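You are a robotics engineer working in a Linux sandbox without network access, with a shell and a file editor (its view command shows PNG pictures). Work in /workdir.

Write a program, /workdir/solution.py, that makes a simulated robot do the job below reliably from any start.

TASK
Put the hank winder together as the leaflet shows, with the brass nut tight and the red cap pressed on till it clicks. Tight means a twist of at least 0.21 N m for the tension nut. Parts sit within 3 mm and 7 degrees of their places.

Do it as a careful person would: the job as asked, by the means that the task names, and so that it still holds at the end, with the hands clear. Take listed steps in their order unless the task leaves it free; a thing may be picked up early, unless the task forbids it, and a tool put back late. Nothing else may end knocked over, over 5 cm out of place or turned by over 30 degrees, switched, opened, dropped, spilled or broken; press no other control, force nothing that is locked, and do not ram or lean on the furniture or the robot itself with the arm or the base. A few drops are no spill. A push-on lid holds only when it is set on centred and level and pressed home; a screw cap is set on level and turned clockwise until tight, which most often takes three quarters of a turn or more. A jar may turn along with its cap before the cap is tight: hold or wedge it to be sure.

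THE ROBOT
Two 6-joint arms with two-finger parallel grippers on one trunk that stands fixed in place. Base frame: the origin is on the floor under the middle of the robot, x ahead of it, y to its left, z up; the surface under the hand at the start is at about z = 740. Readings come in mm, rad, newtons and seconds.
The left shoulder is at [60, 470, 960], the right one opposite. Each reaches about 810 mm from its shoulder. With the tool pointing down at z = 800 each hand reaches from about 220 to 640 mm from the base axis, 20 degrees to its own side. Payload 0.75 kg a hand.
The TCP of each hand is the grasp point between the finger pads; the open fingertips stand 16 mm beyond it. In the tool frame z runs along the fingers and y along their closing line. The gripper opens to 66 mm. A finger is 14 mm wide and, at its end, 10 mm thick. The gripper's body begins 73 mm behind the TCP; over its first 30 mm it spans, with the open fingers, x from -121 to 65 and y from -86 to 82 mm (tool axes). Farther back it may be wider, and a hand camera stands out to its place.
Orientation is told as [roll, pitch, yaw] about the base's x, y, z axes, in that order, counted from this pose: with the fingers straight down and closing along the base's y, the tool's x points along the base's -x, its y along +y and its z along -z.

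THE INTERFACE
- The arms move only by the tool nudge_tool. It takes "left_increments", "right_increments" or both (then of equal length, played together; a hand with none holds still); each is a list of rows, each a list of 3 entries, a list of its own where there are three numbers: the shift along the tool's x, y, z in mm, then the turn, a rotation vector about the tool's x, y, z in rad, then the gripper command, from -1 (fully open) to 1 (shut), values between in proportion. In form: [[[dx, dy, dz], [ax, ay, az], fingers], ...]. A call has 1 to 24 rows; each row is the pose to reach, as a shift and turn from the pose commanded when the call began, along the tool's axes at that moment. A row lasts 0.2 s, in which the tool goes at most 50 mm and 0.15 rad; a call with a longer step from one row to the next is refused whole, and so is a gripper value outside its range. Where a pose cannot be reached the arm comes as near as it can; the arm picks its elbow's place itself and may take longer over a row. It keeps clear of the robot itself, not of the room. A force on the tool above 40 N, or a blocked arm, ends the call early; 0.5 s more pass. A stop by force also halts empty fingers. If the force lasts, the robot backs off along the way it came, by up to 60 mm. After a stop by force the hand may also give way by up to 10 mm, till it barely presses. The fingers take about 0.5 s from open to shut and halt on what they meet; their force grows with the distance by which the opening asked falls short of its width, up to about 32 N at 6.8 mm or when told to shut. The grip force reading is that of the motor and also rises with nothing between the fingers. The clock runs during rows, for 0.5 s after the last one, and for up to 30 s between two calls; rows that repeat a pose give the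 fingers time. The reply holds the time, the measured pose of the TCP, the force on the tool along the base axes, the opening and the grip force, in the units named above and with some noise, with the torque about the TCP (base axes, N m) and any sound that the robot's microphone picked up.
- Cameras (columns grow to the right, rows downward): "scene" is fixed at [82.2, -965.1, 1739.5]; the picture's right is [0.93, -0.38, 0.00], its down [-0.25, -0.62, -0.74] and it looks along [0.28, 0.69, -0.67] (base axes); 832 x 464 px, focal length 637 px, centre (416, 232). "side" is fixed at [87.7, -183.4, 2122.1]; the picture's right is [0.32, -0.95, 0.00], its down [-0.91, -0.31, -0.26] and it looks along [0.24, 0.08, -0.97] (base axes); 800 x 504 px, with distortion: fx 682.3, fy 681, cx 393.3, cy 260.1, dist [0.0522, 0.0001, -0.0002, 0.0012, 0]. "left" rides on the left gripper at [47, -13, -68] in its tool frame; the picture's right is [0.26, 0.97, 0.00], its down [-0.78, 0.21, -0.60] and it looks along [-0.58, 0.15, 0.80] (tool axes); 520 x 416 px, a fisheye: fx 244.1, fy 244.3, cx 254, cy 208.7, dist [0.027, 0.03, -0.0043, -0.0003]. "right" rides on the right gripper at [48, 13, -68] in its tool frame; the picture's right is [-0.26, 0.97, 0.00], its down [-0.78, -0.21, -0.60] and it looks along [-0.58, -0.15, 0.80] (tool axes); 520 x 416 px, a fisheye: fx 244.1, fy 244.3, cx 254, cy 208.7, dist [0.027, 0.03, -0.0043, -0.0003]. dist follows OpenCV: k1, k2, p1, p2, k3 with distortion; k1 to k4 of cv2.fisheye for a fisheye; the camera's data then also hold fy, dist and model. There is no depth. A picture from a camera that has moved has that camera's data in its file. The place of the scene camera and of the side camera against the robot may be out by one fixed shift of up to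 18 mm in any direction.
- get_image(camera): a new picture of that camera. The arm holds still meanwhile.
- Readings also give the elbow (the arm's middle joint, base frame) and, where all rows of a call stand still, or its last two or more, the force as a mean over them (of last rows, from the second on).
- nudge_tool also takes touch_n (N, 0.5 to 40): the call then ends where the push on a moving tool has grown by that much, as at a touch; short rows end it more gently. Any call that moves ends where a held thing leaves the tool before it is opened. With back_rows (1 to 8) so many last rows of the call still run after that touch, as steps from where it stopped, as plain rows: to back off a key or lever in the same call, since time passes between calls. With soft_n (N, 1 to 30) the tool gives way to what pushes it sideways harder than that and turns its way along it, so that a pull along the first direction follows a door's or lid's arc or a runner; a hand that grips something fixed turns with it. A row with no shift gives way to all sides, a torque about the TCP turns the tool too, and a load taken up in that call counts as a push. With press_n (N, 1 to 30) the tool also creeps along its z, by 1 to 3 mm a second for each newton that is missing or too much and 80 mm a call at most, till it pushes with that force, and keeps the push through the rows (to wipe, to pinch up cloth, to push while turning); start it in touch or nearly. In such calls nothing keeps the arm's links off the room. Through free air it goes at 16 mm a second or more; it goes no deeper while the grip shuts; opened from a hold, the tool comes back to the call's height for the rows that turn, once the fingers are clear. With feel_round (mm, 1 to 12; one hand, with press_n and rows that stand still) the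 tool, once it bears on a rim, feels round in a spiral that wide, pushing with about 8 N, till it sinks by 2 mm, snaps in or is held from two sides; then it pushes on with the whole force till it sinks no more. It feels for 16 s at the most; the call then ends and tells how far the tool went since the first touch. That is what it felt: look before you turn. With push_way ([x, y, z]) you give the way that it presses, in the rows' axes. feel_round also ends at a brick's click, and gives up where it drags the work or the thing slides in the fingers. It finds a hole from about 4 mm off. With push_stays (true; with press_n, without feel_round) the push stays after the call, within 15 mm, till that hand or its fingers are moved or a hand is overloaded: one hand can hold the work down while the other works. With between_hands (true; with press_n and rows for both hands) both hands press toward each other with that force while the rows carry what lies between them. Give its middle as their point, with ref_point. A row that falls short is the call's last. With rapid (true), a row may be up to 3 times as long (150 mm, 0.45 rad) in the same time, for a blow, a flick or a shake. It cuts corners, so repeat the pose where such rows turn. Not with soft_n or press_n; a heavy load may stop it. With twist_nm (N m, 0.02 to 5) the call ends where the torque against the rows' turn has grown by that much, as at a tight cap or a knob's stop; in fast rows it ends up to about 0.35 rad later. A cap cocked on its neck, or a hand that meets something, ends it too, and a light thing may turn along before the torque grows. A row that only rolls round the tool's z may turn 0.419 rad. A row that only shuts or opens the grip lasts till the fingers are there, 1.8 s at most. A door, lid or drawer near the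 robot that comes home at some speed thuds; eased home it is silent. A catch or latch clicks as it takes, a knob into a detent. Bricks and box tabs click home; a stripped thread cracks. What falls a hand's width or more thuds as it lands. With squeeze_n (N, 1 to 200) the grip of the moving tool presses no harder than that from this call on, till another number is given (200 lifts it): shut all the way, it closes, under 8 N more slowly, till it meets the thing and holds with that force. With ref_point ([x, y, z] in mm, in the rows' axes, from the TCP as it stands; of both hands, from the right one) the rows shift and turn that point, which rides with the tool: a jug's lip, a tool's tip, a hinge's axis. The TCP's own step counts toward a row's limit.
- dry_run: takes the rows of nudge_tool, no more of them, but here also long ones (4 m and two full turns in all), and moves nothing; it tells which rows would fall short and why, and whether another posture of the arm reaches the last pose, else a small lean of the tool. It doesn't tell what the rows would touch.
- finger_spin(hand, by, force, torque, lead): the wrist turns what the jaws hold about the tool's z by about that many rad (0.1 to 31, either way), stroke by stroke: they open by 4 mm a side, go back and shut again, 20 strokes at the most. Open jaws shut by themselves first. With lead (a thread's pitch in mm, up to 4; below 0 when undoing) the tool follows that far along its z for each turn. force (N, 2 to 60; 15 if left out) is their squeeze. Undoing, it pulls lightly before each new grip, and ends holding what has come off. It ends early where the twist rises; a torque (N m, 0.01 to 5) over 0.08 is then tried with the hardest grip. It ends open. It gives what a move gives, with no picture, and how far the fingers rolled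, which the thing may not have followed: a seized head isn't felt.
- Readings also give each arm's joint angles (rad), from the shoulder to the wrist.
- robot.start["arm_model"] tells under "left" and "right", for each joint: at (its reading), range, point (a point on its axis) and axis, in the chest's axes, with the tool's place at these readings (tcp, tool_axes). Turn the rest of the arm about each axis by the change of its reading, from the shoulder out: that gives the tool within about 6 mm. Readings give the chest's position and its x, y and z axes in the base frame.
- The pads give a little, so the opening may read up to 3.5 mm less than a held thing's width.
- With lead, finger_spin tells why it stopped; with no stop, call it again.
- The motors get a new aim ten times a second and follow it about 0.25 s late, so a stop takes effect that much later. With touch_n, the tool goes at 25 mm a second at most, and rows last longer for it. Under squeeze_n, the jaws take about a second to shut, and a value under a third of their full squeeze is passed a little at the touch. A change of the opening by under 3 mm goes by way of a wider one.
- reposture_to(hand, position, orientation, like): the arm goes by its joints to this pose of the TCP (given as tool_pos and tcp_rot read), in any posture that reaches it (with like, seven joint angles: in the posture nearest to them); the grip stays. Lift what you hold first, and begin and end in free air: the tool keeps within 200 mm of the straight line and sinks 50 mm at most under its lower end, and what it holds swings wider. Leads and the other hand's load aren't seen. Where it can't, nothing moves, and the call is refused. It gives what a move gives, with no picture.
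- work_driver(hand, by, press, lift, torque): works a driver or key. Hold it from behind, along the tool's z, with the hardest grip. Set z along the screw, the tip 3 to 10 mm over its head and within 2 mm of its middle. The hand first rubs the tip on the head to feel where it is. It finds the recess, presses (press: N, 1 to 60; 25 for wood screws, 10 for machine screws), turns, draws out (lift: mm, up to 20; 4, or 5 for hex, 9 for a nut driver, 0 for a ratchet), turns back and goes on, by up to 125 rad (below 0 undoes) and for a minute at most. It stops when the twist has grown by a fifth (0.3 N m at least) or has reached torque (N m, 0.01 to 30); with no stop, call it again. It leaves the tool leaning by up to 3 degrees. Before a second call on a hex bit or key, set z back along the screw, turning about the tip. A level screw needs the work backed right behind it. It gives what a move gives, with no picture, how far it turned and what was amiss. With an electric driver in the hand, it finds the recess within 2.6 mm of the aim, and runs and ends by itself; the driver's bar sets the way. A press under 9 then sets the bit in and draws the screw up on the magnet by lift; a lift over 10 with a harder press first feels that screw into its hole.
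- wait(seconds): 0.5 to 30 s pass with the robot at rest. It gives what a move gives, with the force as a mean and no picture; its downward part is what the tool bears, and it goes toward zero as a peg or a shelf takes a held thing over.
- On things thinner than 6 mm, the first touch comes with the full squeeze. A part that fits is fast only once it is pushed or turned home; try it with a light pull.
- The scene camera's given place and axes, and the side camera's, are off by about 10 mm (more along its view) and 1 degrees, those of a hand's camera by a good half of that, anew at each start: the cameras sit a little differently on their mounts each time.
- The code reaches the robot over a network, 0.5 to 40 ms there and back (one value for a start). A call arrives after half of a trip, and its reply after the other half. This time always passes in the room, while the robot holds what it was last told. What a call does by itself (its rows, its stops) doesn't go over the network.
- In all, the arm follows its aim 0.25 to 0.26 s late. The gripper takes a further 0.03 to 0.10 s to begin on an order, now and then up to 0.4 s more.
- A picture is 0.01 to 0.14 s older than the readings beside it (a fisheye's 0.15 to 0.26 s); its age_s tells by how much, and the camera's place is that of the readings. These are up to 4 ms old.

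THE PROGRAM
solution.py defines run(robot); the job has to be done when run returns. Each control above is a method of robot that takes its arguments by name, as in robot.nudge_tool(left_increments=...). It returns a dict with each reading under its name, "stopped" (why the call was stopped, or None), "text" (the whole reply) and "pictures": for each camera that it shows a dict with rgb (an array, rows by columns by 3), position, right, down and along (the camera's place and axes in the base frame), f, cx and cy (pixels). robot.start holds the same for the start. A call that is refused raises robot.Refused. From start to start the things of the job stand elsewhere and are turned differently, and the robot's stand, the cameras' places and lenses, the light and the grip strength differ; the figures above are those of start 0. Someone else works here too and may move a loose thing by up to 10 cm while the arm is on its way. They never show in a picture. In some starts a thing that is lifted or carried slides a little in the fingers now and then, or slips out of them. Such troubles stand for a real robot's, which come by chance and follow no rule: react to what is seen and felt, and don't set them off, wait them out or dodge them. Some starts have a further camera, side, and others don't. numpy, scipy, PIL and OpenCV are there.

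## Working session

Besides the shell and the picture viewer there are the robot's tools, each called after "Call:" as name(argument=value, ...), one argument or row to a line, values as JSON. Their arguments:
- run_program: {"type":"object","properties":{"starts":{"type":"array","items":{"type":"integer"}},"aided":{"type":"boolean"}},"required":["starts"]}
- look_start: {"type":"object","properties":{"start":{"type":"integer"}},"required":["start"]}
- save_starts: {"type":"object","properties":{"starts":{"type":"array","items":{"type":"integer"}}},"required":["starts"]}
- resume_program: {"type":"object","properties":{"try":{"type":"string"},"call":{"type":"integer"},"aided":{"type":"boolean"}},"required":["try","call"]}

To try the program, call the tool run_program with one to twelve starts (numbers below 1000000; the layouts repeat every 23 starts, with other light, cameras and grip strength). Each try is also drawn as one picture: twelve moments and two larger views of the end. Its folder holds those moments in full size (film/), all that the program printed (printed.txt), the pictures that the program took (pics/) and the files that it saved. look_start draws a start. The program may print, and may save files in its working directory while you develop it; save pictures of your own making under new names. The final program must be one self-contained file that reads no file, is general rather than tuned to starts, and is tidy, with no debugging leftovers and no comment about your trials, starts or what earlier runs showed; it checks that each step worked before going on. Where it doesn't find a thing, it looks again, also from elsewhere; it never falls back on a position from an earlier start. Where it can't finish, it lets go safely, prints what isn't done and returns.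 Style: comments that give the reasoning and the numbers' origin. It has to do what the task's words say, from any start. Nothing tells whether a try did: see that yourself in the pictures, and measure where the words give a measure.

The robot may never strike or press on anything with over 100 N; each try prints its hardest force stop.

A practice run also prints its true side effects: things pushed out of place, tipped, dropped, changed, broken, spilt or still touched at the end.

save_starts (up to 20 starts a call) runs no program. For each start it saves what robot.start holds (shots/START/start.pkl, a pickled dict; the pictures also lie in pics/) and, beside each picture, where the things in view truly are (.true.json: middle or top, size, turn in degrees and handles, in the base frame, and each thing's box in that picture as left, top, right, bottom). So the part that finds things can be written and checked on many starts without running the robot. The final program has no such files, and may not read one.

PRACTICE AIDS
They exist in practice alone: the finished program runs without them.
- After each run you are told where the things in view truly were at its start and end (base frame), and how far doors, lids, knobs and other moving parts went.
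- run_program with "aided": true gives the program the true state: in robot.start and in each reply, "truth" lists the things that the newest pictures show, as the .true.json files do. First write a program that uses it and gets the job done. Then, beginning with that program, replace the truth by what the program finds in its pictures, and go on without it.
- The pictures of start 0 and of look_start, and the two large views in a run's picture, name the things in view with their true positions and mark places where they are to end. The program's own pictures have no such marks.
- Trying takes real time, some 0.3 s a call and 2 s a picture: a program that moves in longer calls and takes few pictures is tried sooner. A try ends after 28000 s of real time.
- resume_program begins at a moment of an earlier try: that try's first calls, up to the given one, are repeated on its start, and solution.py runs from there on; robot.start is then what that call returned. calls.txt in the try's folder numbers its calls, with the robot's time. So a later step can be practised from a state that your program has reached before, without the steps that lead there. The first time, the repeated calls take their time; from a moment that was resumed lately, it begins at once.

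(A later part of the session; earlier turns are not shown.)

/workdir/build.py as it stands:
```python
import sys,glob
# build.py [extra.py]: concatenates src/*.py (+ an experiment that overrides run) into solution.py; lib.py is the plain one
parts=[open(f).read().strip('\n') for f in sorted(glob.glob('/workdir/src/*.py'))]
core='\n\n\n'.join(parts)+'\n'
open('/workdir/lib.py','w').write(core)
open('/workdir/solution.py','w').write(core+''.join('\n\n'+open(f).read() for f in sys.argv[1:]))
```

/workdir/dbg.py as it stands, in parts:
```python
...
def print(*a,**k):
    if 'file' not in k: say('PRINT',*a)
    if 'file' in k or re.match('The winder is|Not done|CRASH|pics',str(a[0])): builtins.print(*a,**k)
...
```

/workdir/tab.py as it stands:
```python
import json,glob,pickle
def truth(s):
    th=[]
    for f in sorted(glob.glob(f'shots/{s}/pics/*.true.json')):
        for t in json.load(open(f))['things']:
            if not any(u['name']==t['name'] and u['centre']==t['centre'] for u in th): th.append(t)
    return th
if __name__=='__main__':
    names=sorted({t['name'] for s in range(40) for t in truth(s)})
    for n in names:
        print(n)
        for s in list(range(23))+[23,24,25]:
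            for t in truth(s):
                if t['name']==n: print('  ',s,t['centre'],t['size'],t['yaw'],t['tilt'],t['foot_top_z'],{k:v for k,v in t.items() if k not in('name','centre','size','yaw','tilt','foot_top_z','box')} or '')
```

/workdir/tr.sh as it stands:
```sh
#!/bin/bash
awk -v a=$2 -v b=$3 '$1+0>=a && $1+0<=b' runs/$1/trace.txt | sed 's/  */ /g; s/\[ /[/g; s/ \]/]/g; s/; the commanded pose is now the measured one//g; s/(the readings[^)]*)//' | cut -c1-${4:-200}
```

Call:
run_program(
  starts=[2990,2991,2993,2994,2997,2998,2999,3003,3004,3009,3011,3012],
  aided=false,
)

```text
start 2990: the program ran to its end; ended at 1345 s after 830 calls; force stops 0; side effects: none; picture: runs/034_start2990/film.png
truly, at the start (base frame, mm): cork drag washer middle [405.0, 86.0, 755.0], turned 110.0 degrees; feed spool middle [649.0, -45.0, 760.0], turned -63.0 degrees; tension cone middle [308.0, -43.0, 748.0], turned 107.0 degrees; line guide middle [560.0, -130.0, 782.0], turned -90.0 degrees; arm bush middle [451.0, 192.0, 754.0], turned -41.0 degrees; winding arm middle [580.0, 98.0, 760.0], turned 11.0 degrees; hank peg middle [310.0, 182.0, 773.0], turned -110.0 degrees; hank peg middle [574.0, -226.0, 773.0], turned 65.0 degrees; tension nut middle [511.0, 20.0, 758.0], turned 85.0 degrees; spindle cap middle [299.0, 77.0, 749.0], turned -137.0 degrees; winder parts board middle [470.0, -5.0, 752.0], turned -90.0 degrees; winder base middle [460.0, -365.0, 787.0], turned -90.0 degrees
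truly, at the end (base frame, mm): cork drag washer middle [460.0, -250.0, 760.0], turned 32.0 degrees; feed spool middle [459.0, -250.0, 786.0], turned -178.0 degrees; tension cone middle [460.0, -250.0, 814.0], turned 47.0 degrees; line guide middle [460.0, -313.0, 787.0], turned -90.0 degrees; arm bush middle [459.0, -430.0, 768.0], turned -99.0 degrees; winding arm middle [460.0, -430.0, 790.0], turned 91.0 degrees; hank peg middle [461.0, -495.0, 816.0], turned -164.0 degrees; hank peg middle [460.0, -365.0, 816.0], turned 45.0 degrees; tension nut middle [460.0, -250.0, 831.0], turned -35.0 degrees; spindle cap middle [460.0, -430.0, 808.0], turned -155.0 degrees; winder base middle [460.0, -365.0, 787.0], turned -90.0 degrees; yellow beaded hook middle [377.0, -658.0, 756.0], turned -82.0 degrees; blue beaded hook middle [462.0, -676.0, 756.0], turned -96.0 degrees; yellow rig braid middle [390.0, -763.0, 750.0]; red beaded hook middle [559.0, -662.0, 756.0], turned -76.0 degrees
The winder is put together.
pics 91 cpu 47 mem 299 fitted 10

start 2991: the program ran to its end; ended at 1341 s after 815 calls; force stops 0; side effects: none; picture: runs/034_start2991/film.png
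truly, at the start (base frame, mm): cork drag washer middle [362.0, -80.0, 753.0], turned -160.0 degrees; feed spool middle [623.0, 67.0, 766.0], turned -97.0 degrees; tension cone middle [639.0, 195.0, 748.0], turned -98.0 degrees; line guide middle [560.0, -30.0, 782.0], turned -90.0 degrees; arm bush middle [302.0, 236.0, 753.0], turned -85.0 degrees; winding arm middle [460.0, 135.0, 765.0], turned -90.0 degrees; hank peg middle [535.0, 277.0, 773.0], turned 41.0 degrees; hank peg middle [577.0, -112.0, 773.0], turned -102.0 degrees; tension nut middle [345.0, 183.0, 758.0], turned -153.0 degrees; spindle cap middle [532.0, 42.0, 758.0], turned -47.0 degrees; yellow rig braid middle [391.0, -663.0, 750.0]; yellow lead weight middle [396.0, -747.0, 757.0], turned -104.0 degrees; yellow beaded hook middle [377.0, -558.0, 756.0], turned -82.0 degrees; blue beaded hook middle [463.0, -575.0, 756.0], turned -96.0 degrees; blue rig braid middle [471.0, -678.0, 750.0]; rig parts board middle [470.0, -675.0, 747.0], turned -90.0 degrees
truly, at the end (base frame, mm): cork drag washer middle [460.0, -150.0, 760.0], turned 141.0 degrees; feed spool middle [460.0, -150.0, 786.0], turned 69.0 degrees; tension cone middle [460.0, -150.0, 814.0], turned 72.0 degrees; line guide middle [460.0, -213.0, 787.0], turned -90.0 degrees; arm bush middle [460.0, -330.0, 768.0], turned -101.0 degrees; winding arm middle [460.0, -329.0, 790.0], turned -91.0 degrees; hank peg middle [459.0, -394.0, 816.0], turned -44.0 degrees; hank peg middle [461.0, -265.0, 816.0], turned -117.0 degrees; tension nut middle [460.0, -150.0, 831.0], turned 153.0 degrees; spindle cap middle [460.0, -330.0, 808.0], turned -108.0 degrees; yellow beaded hook middle [377.0, -558.0, 756.0], turned -82.0 degrees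; blue beaded hook middle [463.0, -575.0, 756.0], turned -96.0 degrees; yellow rig braid middle [391.0, -663.0, 750.0]; winder base middle [460.0, -265.0, 787.0], turned -90.0 degrees; blue rig braid middle [471.0, -678.0, 750.0]; rig parts board middle [470.0, -675.0, 747.0], turned -90.0 degrees
The winder is put together.
pics 90 cpu 42 mem 296 fitted 10

start 2993: the program ran to its end; ended at 1338 s after 817 calls; force stops 0; side effects: none; picture: runs/034_start2993/film.png
truly, at the start (base frame, mm): cork drag washer middle [310.0, -3.0, 746.0], turned -175.0 degrees; feed spool middle [470.0, 101.0, 769.0], turned 119.0 degrees; tension cone middle [614.0, 55.0, 757.0], turned -54.0 degrees; line guide middle [566.0, 23.0, 782.0], turned -90.0 degrees; arm bush middle [306.0, 162.0, 753.0], turned 88.0 degrees; winding arm middle [453.0, 243.0, 764.0], turned -105.0 degrees; hank peg middle [300.0, 121.0, 773.0], turned -96.0 degrees; hank peg middle [609.0, -52.0, 773.0], turned 92.0 degrees; tension nut middle [522.0, 179.0, 758.0], turned 119.0 degrees; spindle cap middle [345.0, 67.0, 758.0], turned 73.0 degrees; winder base middle [460.0, -215.0, 787.0], turned -90.0 degrees; winder parts board middle [476.0, 148.0, 752.0], turned -90.0 degrees; winder leaflet middle [781.0, -161.0, 873.0], turned -87.0 degrees; yellow beaded hook middle [377.0, -508.0, 756.0], turned -82.0 degrees; blue beaded hook middle [462.0, -526.0, 756.0], turned -96.0 degrees
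truly, at the end (base frame, mm): cork drag washer middle [459.0, -100.0, 760.0], turned 171.0 degrees; feed spool middle [460.0, -100.0, 786.0], turned 3.0 degrees; tension cone middle [459.0, -100.0, 814.0], turned -148.0 degrees; line guide middle [460.0, -163.0, 787.0], turned -90.0 degrees; arm bush middle [460.0, -280.0, 768.0], turned -167.0 degrees; winding arm middle [460.0, -280.0, 790.0], turned -89.0 degrees; hank peg middle [462.0, -345.0, 816.0], turned -104.0 degrees; hank peg middle [459.0, -215.0, 816.0], turned -14.0 degrees; tension nut middle [460.0, -100.0, 831.0], turned 47.0 degrees; spindle cap middle [460.0, -280.0, 808.0], turned 30.0 degrees; yellow beaded hook middle [377.0, -508.0, 756.0], turned -82.0 degrees; blue beaded hook middle [462.0, -526.0, 756.0], turned -96.0 degrees; yellow rig braid middle [390.0, -613.0, 750.0]; yellow lead weight middle [396.0, -697.0, 757.0], turned -104.0 degrees; blue rig braid middle [470.0, -628.0, 750.0]; rig parts board middle [470.0, -625.0, 747.0], turned -90.0 degrees
The winder is put together.
pics 88 cpu 42 mem 301 fitted 10

start 2994: the program ran to its end; ended at 1421 s after 887 calls; force stops 0; side effects: none; picture: runs/034_start2994/film.png
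truly, at the start (base frame, mm): cork drag washer middle [375.0, -25.0, 755.0], turned -90.0 degrees; feed spool middle [569.0, 174.0, 769.0], turned 165.0 degrees; tension cone middle [490.0, 29.0, 757.0], turned -160.0 degrees; line guide middle [560.0, -30.0, 782.0], turned -90.0 degrees; arm bush middle [377.0, -105.0, 753.0], turned 17.0 degrees; winding arm middle [621.0, -74.0, 756.0], turned 176.0 degrees; hank peg middle [637.0, 115.0, 773.0], turned -70.0 degrees; hank peg middle [546.0, -126.0, 773.0], turned -165.0 degrees; tension nut middle [317.0, 285.0, 749.0], turned -24.0 degrees; spindle cap middle [519.0, 85.0, 758.0], turned 87.0 degrees; winder parts board middle [470.0, 95.0, 752.0], turned -90.0 degrees; winder base middle [460.0, -265.0, 787.0], turned -90.0 degrees
truly, at the end (base frame, mm): cork drag washer middle [461.0, -150.0, 760.0], turned -155.0 degrees; feed spool middle [460.0, -150.0, 786.0], turned -72.0 degrees; tension cone middle [460.0, -150.0, 814.0], turned 29.0 degrees; line guide middle [460.0, -213.0, 787.0], turned -90.0 degrees; arm bush middle [460.0, -330.0, 768.0], turned -94.0 degrees; winding arm middle [460.0, -330.0, 790.0], turned -90.0 degrees; hank peg middle [459.0, -394.0, 816.0], turned -105.0 degrees; hank peg middle [460.0, -265.0, 816.0], turned -17.0 degrees; tension nut middle [460.0, -150.0, 831.0], turned -83.0 degrees; spindle cap middle [460.0, -330.0, 808.0], turned 32.0 degrees; yellow beaded hook middle [377.0, -558.0, 756.0], turned -82.0 degrees; blue beaded hook middle [462.0, -576.0, 756.0], turned -96.0 degrees; yellow rig braid middle [390.0, -663.0, 750.0]; winder base middle [460.0, -265.0, 787.0], turned -90.0 degrees; blue rig braid middle [470.0, -678.0, 750.0]; rig parts board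 middle [470.0, -675.0, 747.0], turned -90.0 degrees
The winder is put together.
pics 94 cpu 40 mem 326 fitted 10

start 2997: the program ran to its end; ended at 1354 s after 824 calls; force stops 0; side effects: none; picture: runs/034_start2997/film.png
truly, at the start (base frame, mm): cork drag washer middle [362.0, -99.0, 746.0], turned -136.0 degrees; feed spool middle [459.0, 263.0, 769.0], turned -100.0 degrees; tension cone middle [619.0, 126.0, 754.0], turned -134.0 degrees; line guide middle [560.0, -30.0, 782.0], turned -90.0 degrees; arm bush middle [314.0, 4.0, 754.0], turned -10.0 degrees; winding arm middle [572.0, 20.0, 757.0], turned -180.0 degrees; hank peg middle [566.0, 261.0, 782.0], turned 149.0 degrees; hank peg middle [298.0, -57.0, 773.0], turned 148.0 degrees; tension nut middle [510.0, 78.0, 758.0], turned -60.0 degrees; spindle cap middle [303.0, 59.0, 749.0], turned -149.0 degrees; winder parts board middle [470.0, 95.0, 752.0], turned -90.0 degrees; winder base middle [460.0, -265.0, 787.0], turned -90.0 degrees
truly, at the end (base frame, mm): cork drag washer middle [459.0, -150.0, 760.0], turned -153.0 degrees; feed spool middle [459.0, -150.0, 786.0], turned -61.0 degrees; tension cone middle [459.0, -150.0, 814.0], turned -5.0 degrees; line guide middle [460.0, -213.0, 787.0], turned -90.0 degrees; arm bush middle [460.0, -330.0, 768.0], turned 22.0 degrees; winding arm middle [460.0, -330.0, 790.0], turned 91.0 degrees; hank peg middle [461.0, -396.0, 816.0], turned 78.0 degrees; hank peg middle [459.0, -265.0, 816.0], turned 137.0 degrees; tension nut middle [459.0, -150.0, 831.0], turned -144.0 degrees; spindle cap middle [460.0, -330.0, 808.0], turned -149.0 degrees; yellow beaded hook middle [377.0, -558.0, 756.0], turned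 -82.0 degrees; blue beaded hook middle [462.0, -576.0, 756.0], turned -96.0 degrees; yellow rig braid middle [390.0, -663.0, 750.0]; winder base middle [460.0, -265.0, 787.0], turned -90.0 degrees; blue rig braid middle [470.0, -678.0, 750.0]; rig parts board middle [470.0, -675.0, 747.0], turned -90.0 degrees
The winder is put together.
pics 91 cpu 42 mem 294 fitted 10

start 2998: the program ran to its end; ended at 1269 s after 778 calls; force stops 0; side effects: none; picture: runs/034_start2998/film.png
truly, at the start (base frame, mm): cork drag washer middle [614.0, -80.0, 754.0], turned 45.0 degrees; feed spool middle [657.0, 97.0, 760.0], turned -153.0 degrees; tension cone middle [341.0, 18.0, 757.0], turned -18.0 degrees; line guide middle [560.0, -130.0, 782.0], turned -90.0 degrees; arm bush middle [437.0, -108.0, 763.0], turned 148.0 degrees; winding arm middle [431.0, 79.0, 762.0], turned 101.0 degrees; hank peg middle [336.0, 142.0, 782.0], turned -171.0 degrees; hank peg middle [473.0, -35.0, 782.0], turned -96.0 degrees; tension nut middle [320.0, -75.0, 753.0], turned 8.0 degrees; spindle cap middle [308.0, -33.0, 751.0], turned 92.0 degrees; winder base middle [460.0, -365.0, 787.0], turned -90.0 degrees; winder parts board middle [470.0, -5.0, 752.0], turned -90.0 degrees
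truly, at the end (base frame, mm): cork drag washer middle [460.0, -250.0, 760.0], turned -104.0 degrees; feed spool middle [461.0, -250.0, 786.0], turned 102.0 degrees; tension cone middle [459.0, -250.0, 814.0], turned 107.0 degrees; line guide middle [460.0, -313.0, 787.0], turned -90.0 degrees; arm bush middle [460.0, -430.0, 768.0], turned 116.0 degrees; winding arm middle [460.0, -430.0, 790.0], turned 90.0 degrees; hank peg middle [459.0, -366.0, 816.0], turned 165.0 degrees; hank peg middle [460.0, -495.0, 816.0], turned -135.0 degrees; tension nut middle [460.0, -250.0, 831.0], turned 54.0 degrees; spindle cap middle [460.0, -430.0, 808.0], turned -136.0 degrees; yellow beaded hook middle [377.0, -658.0, 756.0], turned -82.0 degrees; winder base middle [460.0, -365.0, 787.0], turned -90.0 degrees; blue beaded hook middle [462.0, -676.0, 756.0], turned -96.0 degrees; yellow rig braid middle [390.0, -763.0, 750.0]; red beaded hook middle [559.0, -662.0, 756.0], turned -76.0 degrees
The winder is put together.
pics 85 cpu 37 mem 287 fitted 10

start 2999: the program ran to its end; ended at 1538 s after 945 calls; force stops 1, the hardest at 40 N; side effects: none; picture: runs/034_start2999/film.png
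truly, at the start (base frame, mm): cork drag washer middle [314.0, 118.0, 751.0], turned 62.0 degrees; feed spool middle [422.0, 364.0, 769.0], turned 101.0 degrees; tension cone middle [694.0, 241.0, 748.0], turned 111.0 degrees; line guide middle [560.0, 70.0, 782.0], turned -90.0 degrees; arm bush middle [517.0, 125.0, 763.0], turned -161.0 degrees; winding arm middle [430.0, 186.0, 762.0], turned 95.0 degrees; hank peg middle [506.0, 380.0, 773.0], turned -113.0 degrees; hank peg middle [592.0, 112.0, 782.0], turned 6.0 degrees; tension nut middle [305.0, 203.0, 755.0], turned 97.0 degrees; spindle cap middle [586.0, 386.0, 751.0], turned 176.0 degrees; winder base middle [460.0, -165.0, 787.0], turned -90.0 degrees; winder parts board middle [470.0, 195.0, 752.0], turned -90.0 degrees
truly, at the end (base frame, mm): cork drag washer middle [459.0, -50.0, 760.0], turned 35.0 degrees; feed spool middle [460.0, -50.0, 786.0], turned 22.0 degrees; tension cone middle [460.0, -49.0, 814.0], turned 133.0 degrees; line guide middle [460.0, -112.0, 787.0], turned -90.0 degrees; arm bush middle [460.0, -230.0, 768.0], turned 144.0 degrees; winding arm middle [460.0, -230.0, 790.0], turned 90.0 degrees; hank peg middle [460.0, -295.0, 816.0], turned 106.0 degrees; hank peg middle [460.0, -165.0, 816.0], turned -45.0 degrees; tension nut middle [460.0, -50.0, 831.0], turned -87.0 degrees; spindle cap middle [460.0, -230.0, 808.0], turned 16.0 degrees; yellow beaded hook middle [377.0, -458.0, 756.0], turned -82.0 degrees; yellow rig braid middle [391.0, -563.0, 750.0]; blue beaded hook middle [462.0, -475.0, 756.0], turned -96.0 degrees; yellow lead weight middle [396.0, -647.0, 757.0], turned -104.0 degrees; blue rig braid middle [471.0, -578.0, 750.0]; rig parts board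 middle [470.0, -575.0, 747.0], turned -90.0 degrees
The winder is put together.
pics 104 cpu 51 mem 286 fitted 10

start 3003: the program ran to its end; ended at 1346 s after 815 calls; force stops 0; side effects: none; picture: runs/034_start3003/film.png
truly, at the start (base frame, mm): cork drag washer middle [471.0, 259.0, 755.0], turned -159.0 degrees; feed spool middle [583.0, 245.0, 769.0], turned 40.0 degrees; tension cone middle [367.0, 89.0, 757.0], turned -107.0 degrees; line guide middle [560.0, -30.0, 782.0], turned -90.0 degrees; arm bush middle [297.0, 188.0, 753.0], turned 90.0 degrees; winding arm middle [488.0, 88.0, 762.0], turned 72.0 degrees; hank peg middle [650.0, 172.0, 773.0], turned 176.0 degrees; hank peg middle [645.0, 121.0, 773.0], turned -131.0 degrees; tension nut middle [349.0, -40.0, 758.0], turned 91.0 degrees; spindle cap middle [367.0, 29.0, 758.0], turned 112.0 degrees; winder parts board middle [470.0, 95.0, 752.0], turned -90.0 degrees; winder base middle [460.0, -265.0, 787.0], turned -90.0 degrees
truly, at the end (base frame, mm): cork drag washer middle [460.0, -150.0, 760.0], turned 80.0 degrees; feed spool middle [460.0, -150.0, 786.0], turned -93.0 degrees; tension cone middle [460.0, -150.0, 814.0], turned -28.0 degrees; line guide middle [460.0, -213.0, 787.0], turned 90.0 degrees; arm bush middle [460.0, -330.0, 768.0], turned 102.0 degrees; winding arm middle [460.0, -329.0, 790.0], turned 89.0 degrees; hank peg middle [459.0, -394.0, 816.0], turned 87.0 degrees; hank peg middle [460.0, -265.0, 817.0], turned 74.0 degrees; tension nut middle [460.0, -150.0, 831.0], turned 53.0 degrees; spindle cap middle [460.0, -330.0, 808.0], turned 53.0 degrees; yellow beaded hook middle [377.0, -558.0, 756.0], turned -82.0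 degrees; blue beaded hook middle [463.0, -575.0, 756.0], turned -96.0 degrees; yellow rig braid middle [391.0, -663.0, 750.0]; winder base middle [460.0, -265.0, 787.0], turned -90.0 degrees; blue rig braid middle [471.0, -678.0, 750.0]; rig parts board middle [470.0, -675.0, 747.0], turned -90.0 degrees
The winder is put together.
pics 89 cpu 46 mem 352 fitted 10

start 3004: the program ran to its end; ended at 1714 s after 1009 calls; force stops 0; side effects: none; picture: runs/034_start3004/film.png
truly, at the start (base frame, mm): cork drag washer middle [470.0, 165.0, 755.0], turned -33.0 degrees; feed spool middle [338.0, 352.0, 769.0], turned -98.0 degrees; tension cone middle [607.0, 146.0, 757.0], turned -96.0 degrees; line guide middle [560.0, 70.0, 782.0], turned -90.0 degrees; arm bush middle [303.0, 241.0, 754.0], turned -131.0 degrees; winding arm middle [551.0, 313.0, 764.0], turned -20.0 degrees; hank peg middle [373.0, 234.0, 782.0], turned -60.0 degrees; hank peg middle [625.0, 214.0, 773.0], turned 25.0 degrees; tension nut middle [322.0, 3.0, 749.0], turned -32.0 degrees; spindle cap middle [291.0, 143.0, 749.0], turned -103.0 degrees; winder parts board middle [470.0, 195.0, 752.0], turned -90.0 degrees; winder base middle [460.0, -165.0, 787.0], turned -90.0 degrees
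truly, at the end (base frame, mm): cork drag washer middle [460.0, -50.0, 760.0], turned -78.0 degrees; feed spool middle [460.0, -50.0, 786.0], turned 67.0 degrees; tension cone middle [460.0, -50.0, 814.0], turned -30.0 degrees; line guide middle [460.0, -113.0, 787.0], turned -91.0 degrees; arm bush middle [460.0, -230.0, 768.0], turned 175.0 degrees; winding arm middle [460.0, -230.0, 790.0], turned -89.0 degrees; hank peg middle [460.0, -294.0, 816.0], turned -85.0 degrees; hank peg middle [459.0, -165.0, 817.0], turned -30.0 degrees; tension nut middle [460.0, -50.0, 831.0], turned -58.0 degrees; spindle cap middle [460.0, -230.0, 808.0], turned 75.0 degrees; yellow beaded hook middle [377.0, -458.0, 756.0], turned -82.0 degrees; yellow rig braid middle [390.0, -563.0, 750.0]; blue beaded hook middle [462.0, -476.0, 756.0], turned -96.0 degrees; yellow lead weight middle [396.0, -647.0, 757.0], turned -104.0 degrees; blue rig braid middle [470.0, -578.0, 750.0]; rig parts board middle [470.0, -575.0, 747.0], turned -90.0 degrees
The winder is put together.
pics 103 cpu 54 mem 291 fitted 10

start 3009: the program ran to its end; ended at 1369 s after 845 calls; force stops 0; side effects: none; picture: runs/034_start3009/film.png
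truly, at the start (base frame, mm): cork drag washer middle [520.0, -17.0, 752.0], turned -112.0 degrees; feed spool middle [640.0, 296.0, 760.0], turned 12.0 degrees; tension cone middle [373.0, 89.0, 757.0], turned -53.0 degrees; line guide middle [495.0, 37.0, 782.0], turned -88.0 degrees; arm bush middle [289.0, 3.0, 763.0], turned 130.0 degrees; winding arm middle [387.0, 236.0, 765.0], turned 90.0 degrees; hank peg middle [276.0, 337.0, 773.0], turned -162.0 degrees; hank peg middle [594.0, 202.0, 773.0], turned -15.0 degrees; tension nut middle [608.0, 78.0, 749.0], turned 84.0 degrees; spindle cap middle [336.0, -68.0, 749.0], turned -178.0 degrees; winder base middle [410.0, -215.0, 787.0], turned -90.0 degrees; winder parts board middle [400.0, 159.0, 752.0], turned -88.0 degrees
truly, at the end (base frame, mm): cork drag washer middle [409.0, -100.0, 760.0], turned -103.0 degrees; feed spool middle [410.0, -100.0, 786.0], turned -173.0 degrees; tension cone middle [410.0, -100.0, 814.0], turned -111.0 degrees; line guide middle [410.0, -163.0, 787.0], turned -89.0 degrees; arm bush middle [410.0, -281.0, 768.0], turned 94.0 degrees; winding arm middle [410.0, -280.0, 790.0], turned -90.0 degrees; hank peg middle [410.0, -346.0, 816.0], turned -155.0 degrees; hank peg middle [410.0, -216.0, 816.0], turned 15.0 degrees; tension nut middle [410.0, -100.0, 831.0], turned -19.0 degrees; spindle cap middle [410.0, -280.0, 808.0], turned 157.0 degrees; yellow beaded hook middle [327.0, -508.0, 756.0], turned -82.0 degrees; blue beaded hook middle [412.0, -526.0, 756.0], turned -96.0 degrees; yellow rig braid middle [340.0, -613.0, 750.0]; blue rig braid middle [420.0, -628.0, 750.0]; rig parts board middle [420.0, -625.0, 747.0], turned -90.0 degrees; red beaded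 hook middle [509.0, -512.0, 756.0], turned -76.0 degrees
The winder is put together.
pics 93 cpu 41 mem 288 fitted 10

start 3011: the program ran to its end; ended at 1414 s after 832 calls; force stops 0; side effects: none; picture: runs/034_start3011/film.png
truly, at the start (base frame, mm): cork drag washer middle [399.0, -28.0, 755.0], turned -90.0 degrees; feed spool middle [359.0, 280.0, 766.0], turned -62.0 degrees; tension cone middle [433.0, 271.0, 755.0], turned 172.0 degrees; line guide middle [560.0, -30.0, 782.0], turned -90.0 degrees; arm bush middle [396.0, 68.0, 763.0], turned -173.0 degrees; winding arm middle [637.0, 51.0, 748.0], turned -96.0 degrees; hank peg middle [381.0, -73.0, 782.0], turned -175.0 degrees; hank peg middle [379.0, -117.0, 773.0], turned 92.0 degrees; tension nut middle [321.0, 169.0, 753.0], turned -91.0 degrees; spindle cap middle [307.0, -158.0, 749.0], turned 32.0 degrees; winder parts board middle [470.0, 95.0, 752.0], turned -90.0 degrees; winder base middle [460.0, -265.0, 787.0], turned -90.0 degrees
truly, at the end (base frame, mm): cork drag washer middle [461.0, -149.0, 760.0], turned -110.0 degrees; feed spool middle [460.0, -150.0, 786.0], turned -90.0 degrees; tension cone middle [461.0, -150.0, 814.0], turned 17.0 degrees; line guide middle [460.0, -213.0, 787.0], turned -90.0 degrees; arm bush middle [460.0, -330.0, 768.0], turned -168.0 degrees; winding arm middle [460.0, -330.0, 790.0], turned 89.0 degrees; hank peg middle [458.0, -395.0, 816.0], turned 147.0 degrees; hank peg middle [461.0, -265.0, 816.0], turned 73.0 degrees; tension nut middle [460.0, -150.0, 831.0], turned -144.0 degrees; spindle cap middle [460.0, -330.0, 808.0], turned 18.0 degrees; yellow beaded hook middle [377.0, -558.0, 756.0],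 turned -82.0 degrees; blue beaded hook middle [462.0, -576.0, 756.0], turned -96.0 degrees; yellow rig braid middle [390.0, -663.0, 750.0]; winder base middle [460.0, -265.0, 787.0], turned -90.0 degrees; rig parts board middle [470.0, -675.0, 747.0], turned -90.0 degrees; red beaded hook middle [559.0, -562.0, 756.0], turned -76.0 degrees
The winder is put together.
pics 86 cpu 46 mem 287 fitted 10

start 3012: the program ran to its end; ended at 1338 s after 845 calls; force stops 0; side effects: none; picture: runs/034_start3012/film.png
truly, at the start (base frame, mm): cork drag washer middle [320.0, -76.0, 752.0], turned 1.0 degrees; feed spool middle [601.0, 228.0, 766.0], turned -165.0 degrees; tension cone middle [390.0, 191.0, 757.0], turned -20.0 degrees; line guide middle [560.0, -80.0, 782.0], turned -90.0 degrees; arm bush middle [307.0, 185.0, 753.0], turned 81.0 degrees; winding arm middle [460.0, 85.0, 765.0], turned -90.0 degrees; hank peg middle [644.0, 109.0, 749.0], turned -80.0 degrees; hank peg middle [638.0, -29.0, 773.0], turned -46.0 degrees; tension nut middle [433.0, -33.0, 758.0], turned 33.0 degrees; spindle cap middle [618.0, -161.0, 749.0], turned 31.0 degrees; winder base middle [460.0, -315.0, 787.0], turned -90.0 degrees; winder parts board middle [470.0, 45.0, 752.0], turned -90.0 degrees
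truly, at the end (base frame, mm): cork drag washer middle [459.0, -199.0, 760.0], turned 46.0 degrees; feed spool middle [459.0, -200.0, 786.0], turned -154.0 degrees; tension cone middle [459.0, -200.0, 814.0], turned 128.0 degrees; line guide middle [459.0, -262.0, 787.0], turned 90.0 degrees; arm bush middle [460.0, -379.0, 768.0], turned -22.0 degrees; winding arm middle [460.0, -380.0, 790.0], turned -91.0 degrees; hank peg middle [461.0, -315.0, 816.0], turned -67.0 degrees; hank peg middle [460.0, -445.0, 816.0], turned -179.0 degrees; tension nut middle [459.0, -200.0, 831.0], turned -87.0 degrees; spindle cap middle [460.0, -380.0, 808.0], turned -17.0 degrees; yellow beaded hook middle [377.0, -608.0, 756.0], turned -82.0 degrees; blue beaded hook middle [463.0, -625.0, 756.0], turned -96.0 degrees; winder base middle [460.0, -315.0, 787.0], turned -90.0 degrees; yellow rig braid middle [391.0, -713.0, 750.0]; red beaded hook middle [559.0, -612.0, 756.0], turned -76.0 degrees; blue rig braid middle [471.0, -728.0, 750.0]
The winder is put together.
pics 85 cpu 39 mem 291 fitted 10
```

```bash
cd /workdir; grep -E 'PRINT|DRAG|UNSEEN|NOT SEEN|DOUBT|NONE|FINGERTIPS|heard: (pop|thud)|force|left the' runs/034_*/say.txt | grep -v 'put together\|PRINT pics' | sed 's/runs.034_start//; s/.say.txt//' | cut -c1-150; grep -h '  in ' runs/034_*/say.txt | python -c "
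import sys,re,numpy as np
R=np.array([[float(x) for x in re.findall(r'-?\d+\.?\d*',l)[2:8]] for l in sys.stdin])
a=R[:,4:6].min(1); b=np.minimum(R[:,4]+R[:,1],R[:,5]-R[:,2]); print(len(R),(R[:,0]>0).sum(),np.percentile(a[a<100],(0,10,50)),np.percentile(b[a<100],(0,10,50)),'dz',np.percentile(R[R[:,0]>0,3],(0,10,50,90,100)))"; grep -h "screw " runs/034_*/say.txt | grep -o "=0[.0-9]*" | tr '\n' ' '; python t62.py | grep ^034
```

```text
2990:186 361 PRINT The spool: not where it was: spool.
2994:502 837 PRINT The bush: not where it was: bush.
2997:685 1138 ! r heard: pop
2997:721 1183 FINGERTIPS True
2999:343 608 ! r  8 : the force on the tool passed its limit at 40 N 
2999:549 938 PRINT The bush: not where it was: bush.
3003:539 906 PRINT The winding arm: the fingers closed to 30.1 mm, not to its 28 mm.
3004:640 1123 PRINT The bush: not where it was: bush.
3009:89 216 PRINT The cork washer: not where it was: cork washer.
3011:611 1050 DRAG True
3011:635 1102 DRAG True
206 119 [ 9. 22. 60.] [ 33. 109. 125.] dz [-5. -3. -1.  1. 15.]
=0.40 =0.38 =0.38 =0.42 =0.40 =0.39 =0.06 =0.44 =0.40 =0.39 =0.39 =0.39 =0.24 =0.41 
```

```bash
cd /workdir && awk '$1>=325 && $1<=352' runs/034_start2999/say.txt | cut -c1-150; sh tr.sh 034_start2999 340 346 210; grep "screw " runs/034_*/say.txt | grep -E "=0.06|=0.24" | cut -c1-330
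```

```text
329 585 SEEN nut 44 
343 608 ! r  8 : the force on the tool passed its limit at 40 N 
340 602.2 r 2 [457.9 -47.6 835.6] F [8.9 10.5 4.2] w 45.7 q [0.81 0.97 0.75 0.01 1.41 -2.7] 
341 603.2 r 2 [459.6 -45.8 835.4] F [7.4 7.5 3.9] w 45.7 q [0.81 0.97 0.75 0.01 1.39 -2.68] 
342 605.3 r 3 {'squeeze_n': 9} [461.1 -46. 835.9] F [-15.5 -17.3 0.2] w 31.5 q [0.81 0.97 0.75 0.01 1.4 -2.69] 
343 608.0 r 16 {'twist_nm': 0.15} [458.9 -48.7 835.1] F [1.2 2.9 0.4] w 31.4 q [0.81 0.98 0.74 0.01 1.42 -0.72] stopped in row 8 (right hand): the force on the tool passed its limit at 40 N 
344 609.1 r 3 [459.2 -48.4 834.9] F [-4. -4.4 -0.6] w 46.0 q [0.81 0.98 0.74 0.01 1.41 -0.72] 
345 610.0 r 2 [459.6 -47.5 835.1] F [-7.8 -8.6 0.2] w 46.0 q [0.81 0.98 0.74 0.01 1.41 -0.72] 
346 611.5 r 5 [459.6 -46.2 835.] F [-9.7 -11.2 -1.3] w 46.0 q [0.81 0.98 0.74 0.01 1.41 -2.69] 
runs/034_start2999/say.txt:426 742 screw True ['T', 8, 7, 5, 5, 7, 8, 6, 5, 5, 8, '=0.06 w 30.1 30.1', 0, 0, 1, 1, 3, 3, 7, 7, 4, 4, 2, 2, 10, 10, 23, 'T', 32, 40, 44, 51, 53, '=0.44 w 30.0 30.0']
runs/034_start3012/say.txt:429 691 screw True [5, 5, 5, 5, 9, 9, 10, 10, 10, 10, -1, -1, 16, 16, 'T', 27, 30, 29, 28, 30, 31, 19, 31, 31, 34, 32, 32, 23, 29, 18, 25, 16, 15, 21, 19, 20, 25, 18, 30, 14, 14, 24, 29, 22, 30, '=0.24 w 30.8 30.4', 'T', 3, 7, 19, 22, 31, 29, 30, 32, 28, 31, 30, 33, 30, 32, 40, 32, 50, 49, '=0.41 w 30.
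```

```bash
cd /workdir && python build.py && cp solution.py bak/solution_035.py && grep -n -i -E "trial|\bstarts?\b.*#|#.*\b(starts|runs|tries|debug|todo)\b|open\(|pickle|truth|import " solution.py | cut -c1-140; awk 'length>120' solution.py | wc -l; python - <<'EOF'
import ast,re
s=open('/workdir/solution.py').read(); t=ast.parse(s)
names=[n.name for n in ast.walk(t) if isinstance(n,(ast.FunctionDef,ast.ClassDef))]+[x.id for n in t.body if isinstance(n,ast.Assign) for tg in n.targets for x in ast.walk(tg) if isinstance(x,ast.Name)]
print('unused:',[n for n in names if len(re.findall(r'\b'+n+r'\b',s))<2 and not n.startswith('__')])
EOF
for s in $(seq 4002 4024); do echo -n "$s:$((s%23)) "; done
```

```text
10:import re
11:from functools import lru_cache
13:import cv2
14:import numpy as np
15:from scipy.spatial.transform import Rotation
1665:            if norm(place_of(goal - start)[:2]) > 80:  # a tall part may have been moved into the way
0
unused: []
4002:0 4003:1 4004:2 4005:3 4006:4 4007:5 4008:6 4009:7 4010:8 4011:9 4012:10 4013:11 4014:12 4015:13 4016:14 4017:15 4018:16 4019:17 4020:18 4021:19 4022:20 4023:21 4024:22 
```

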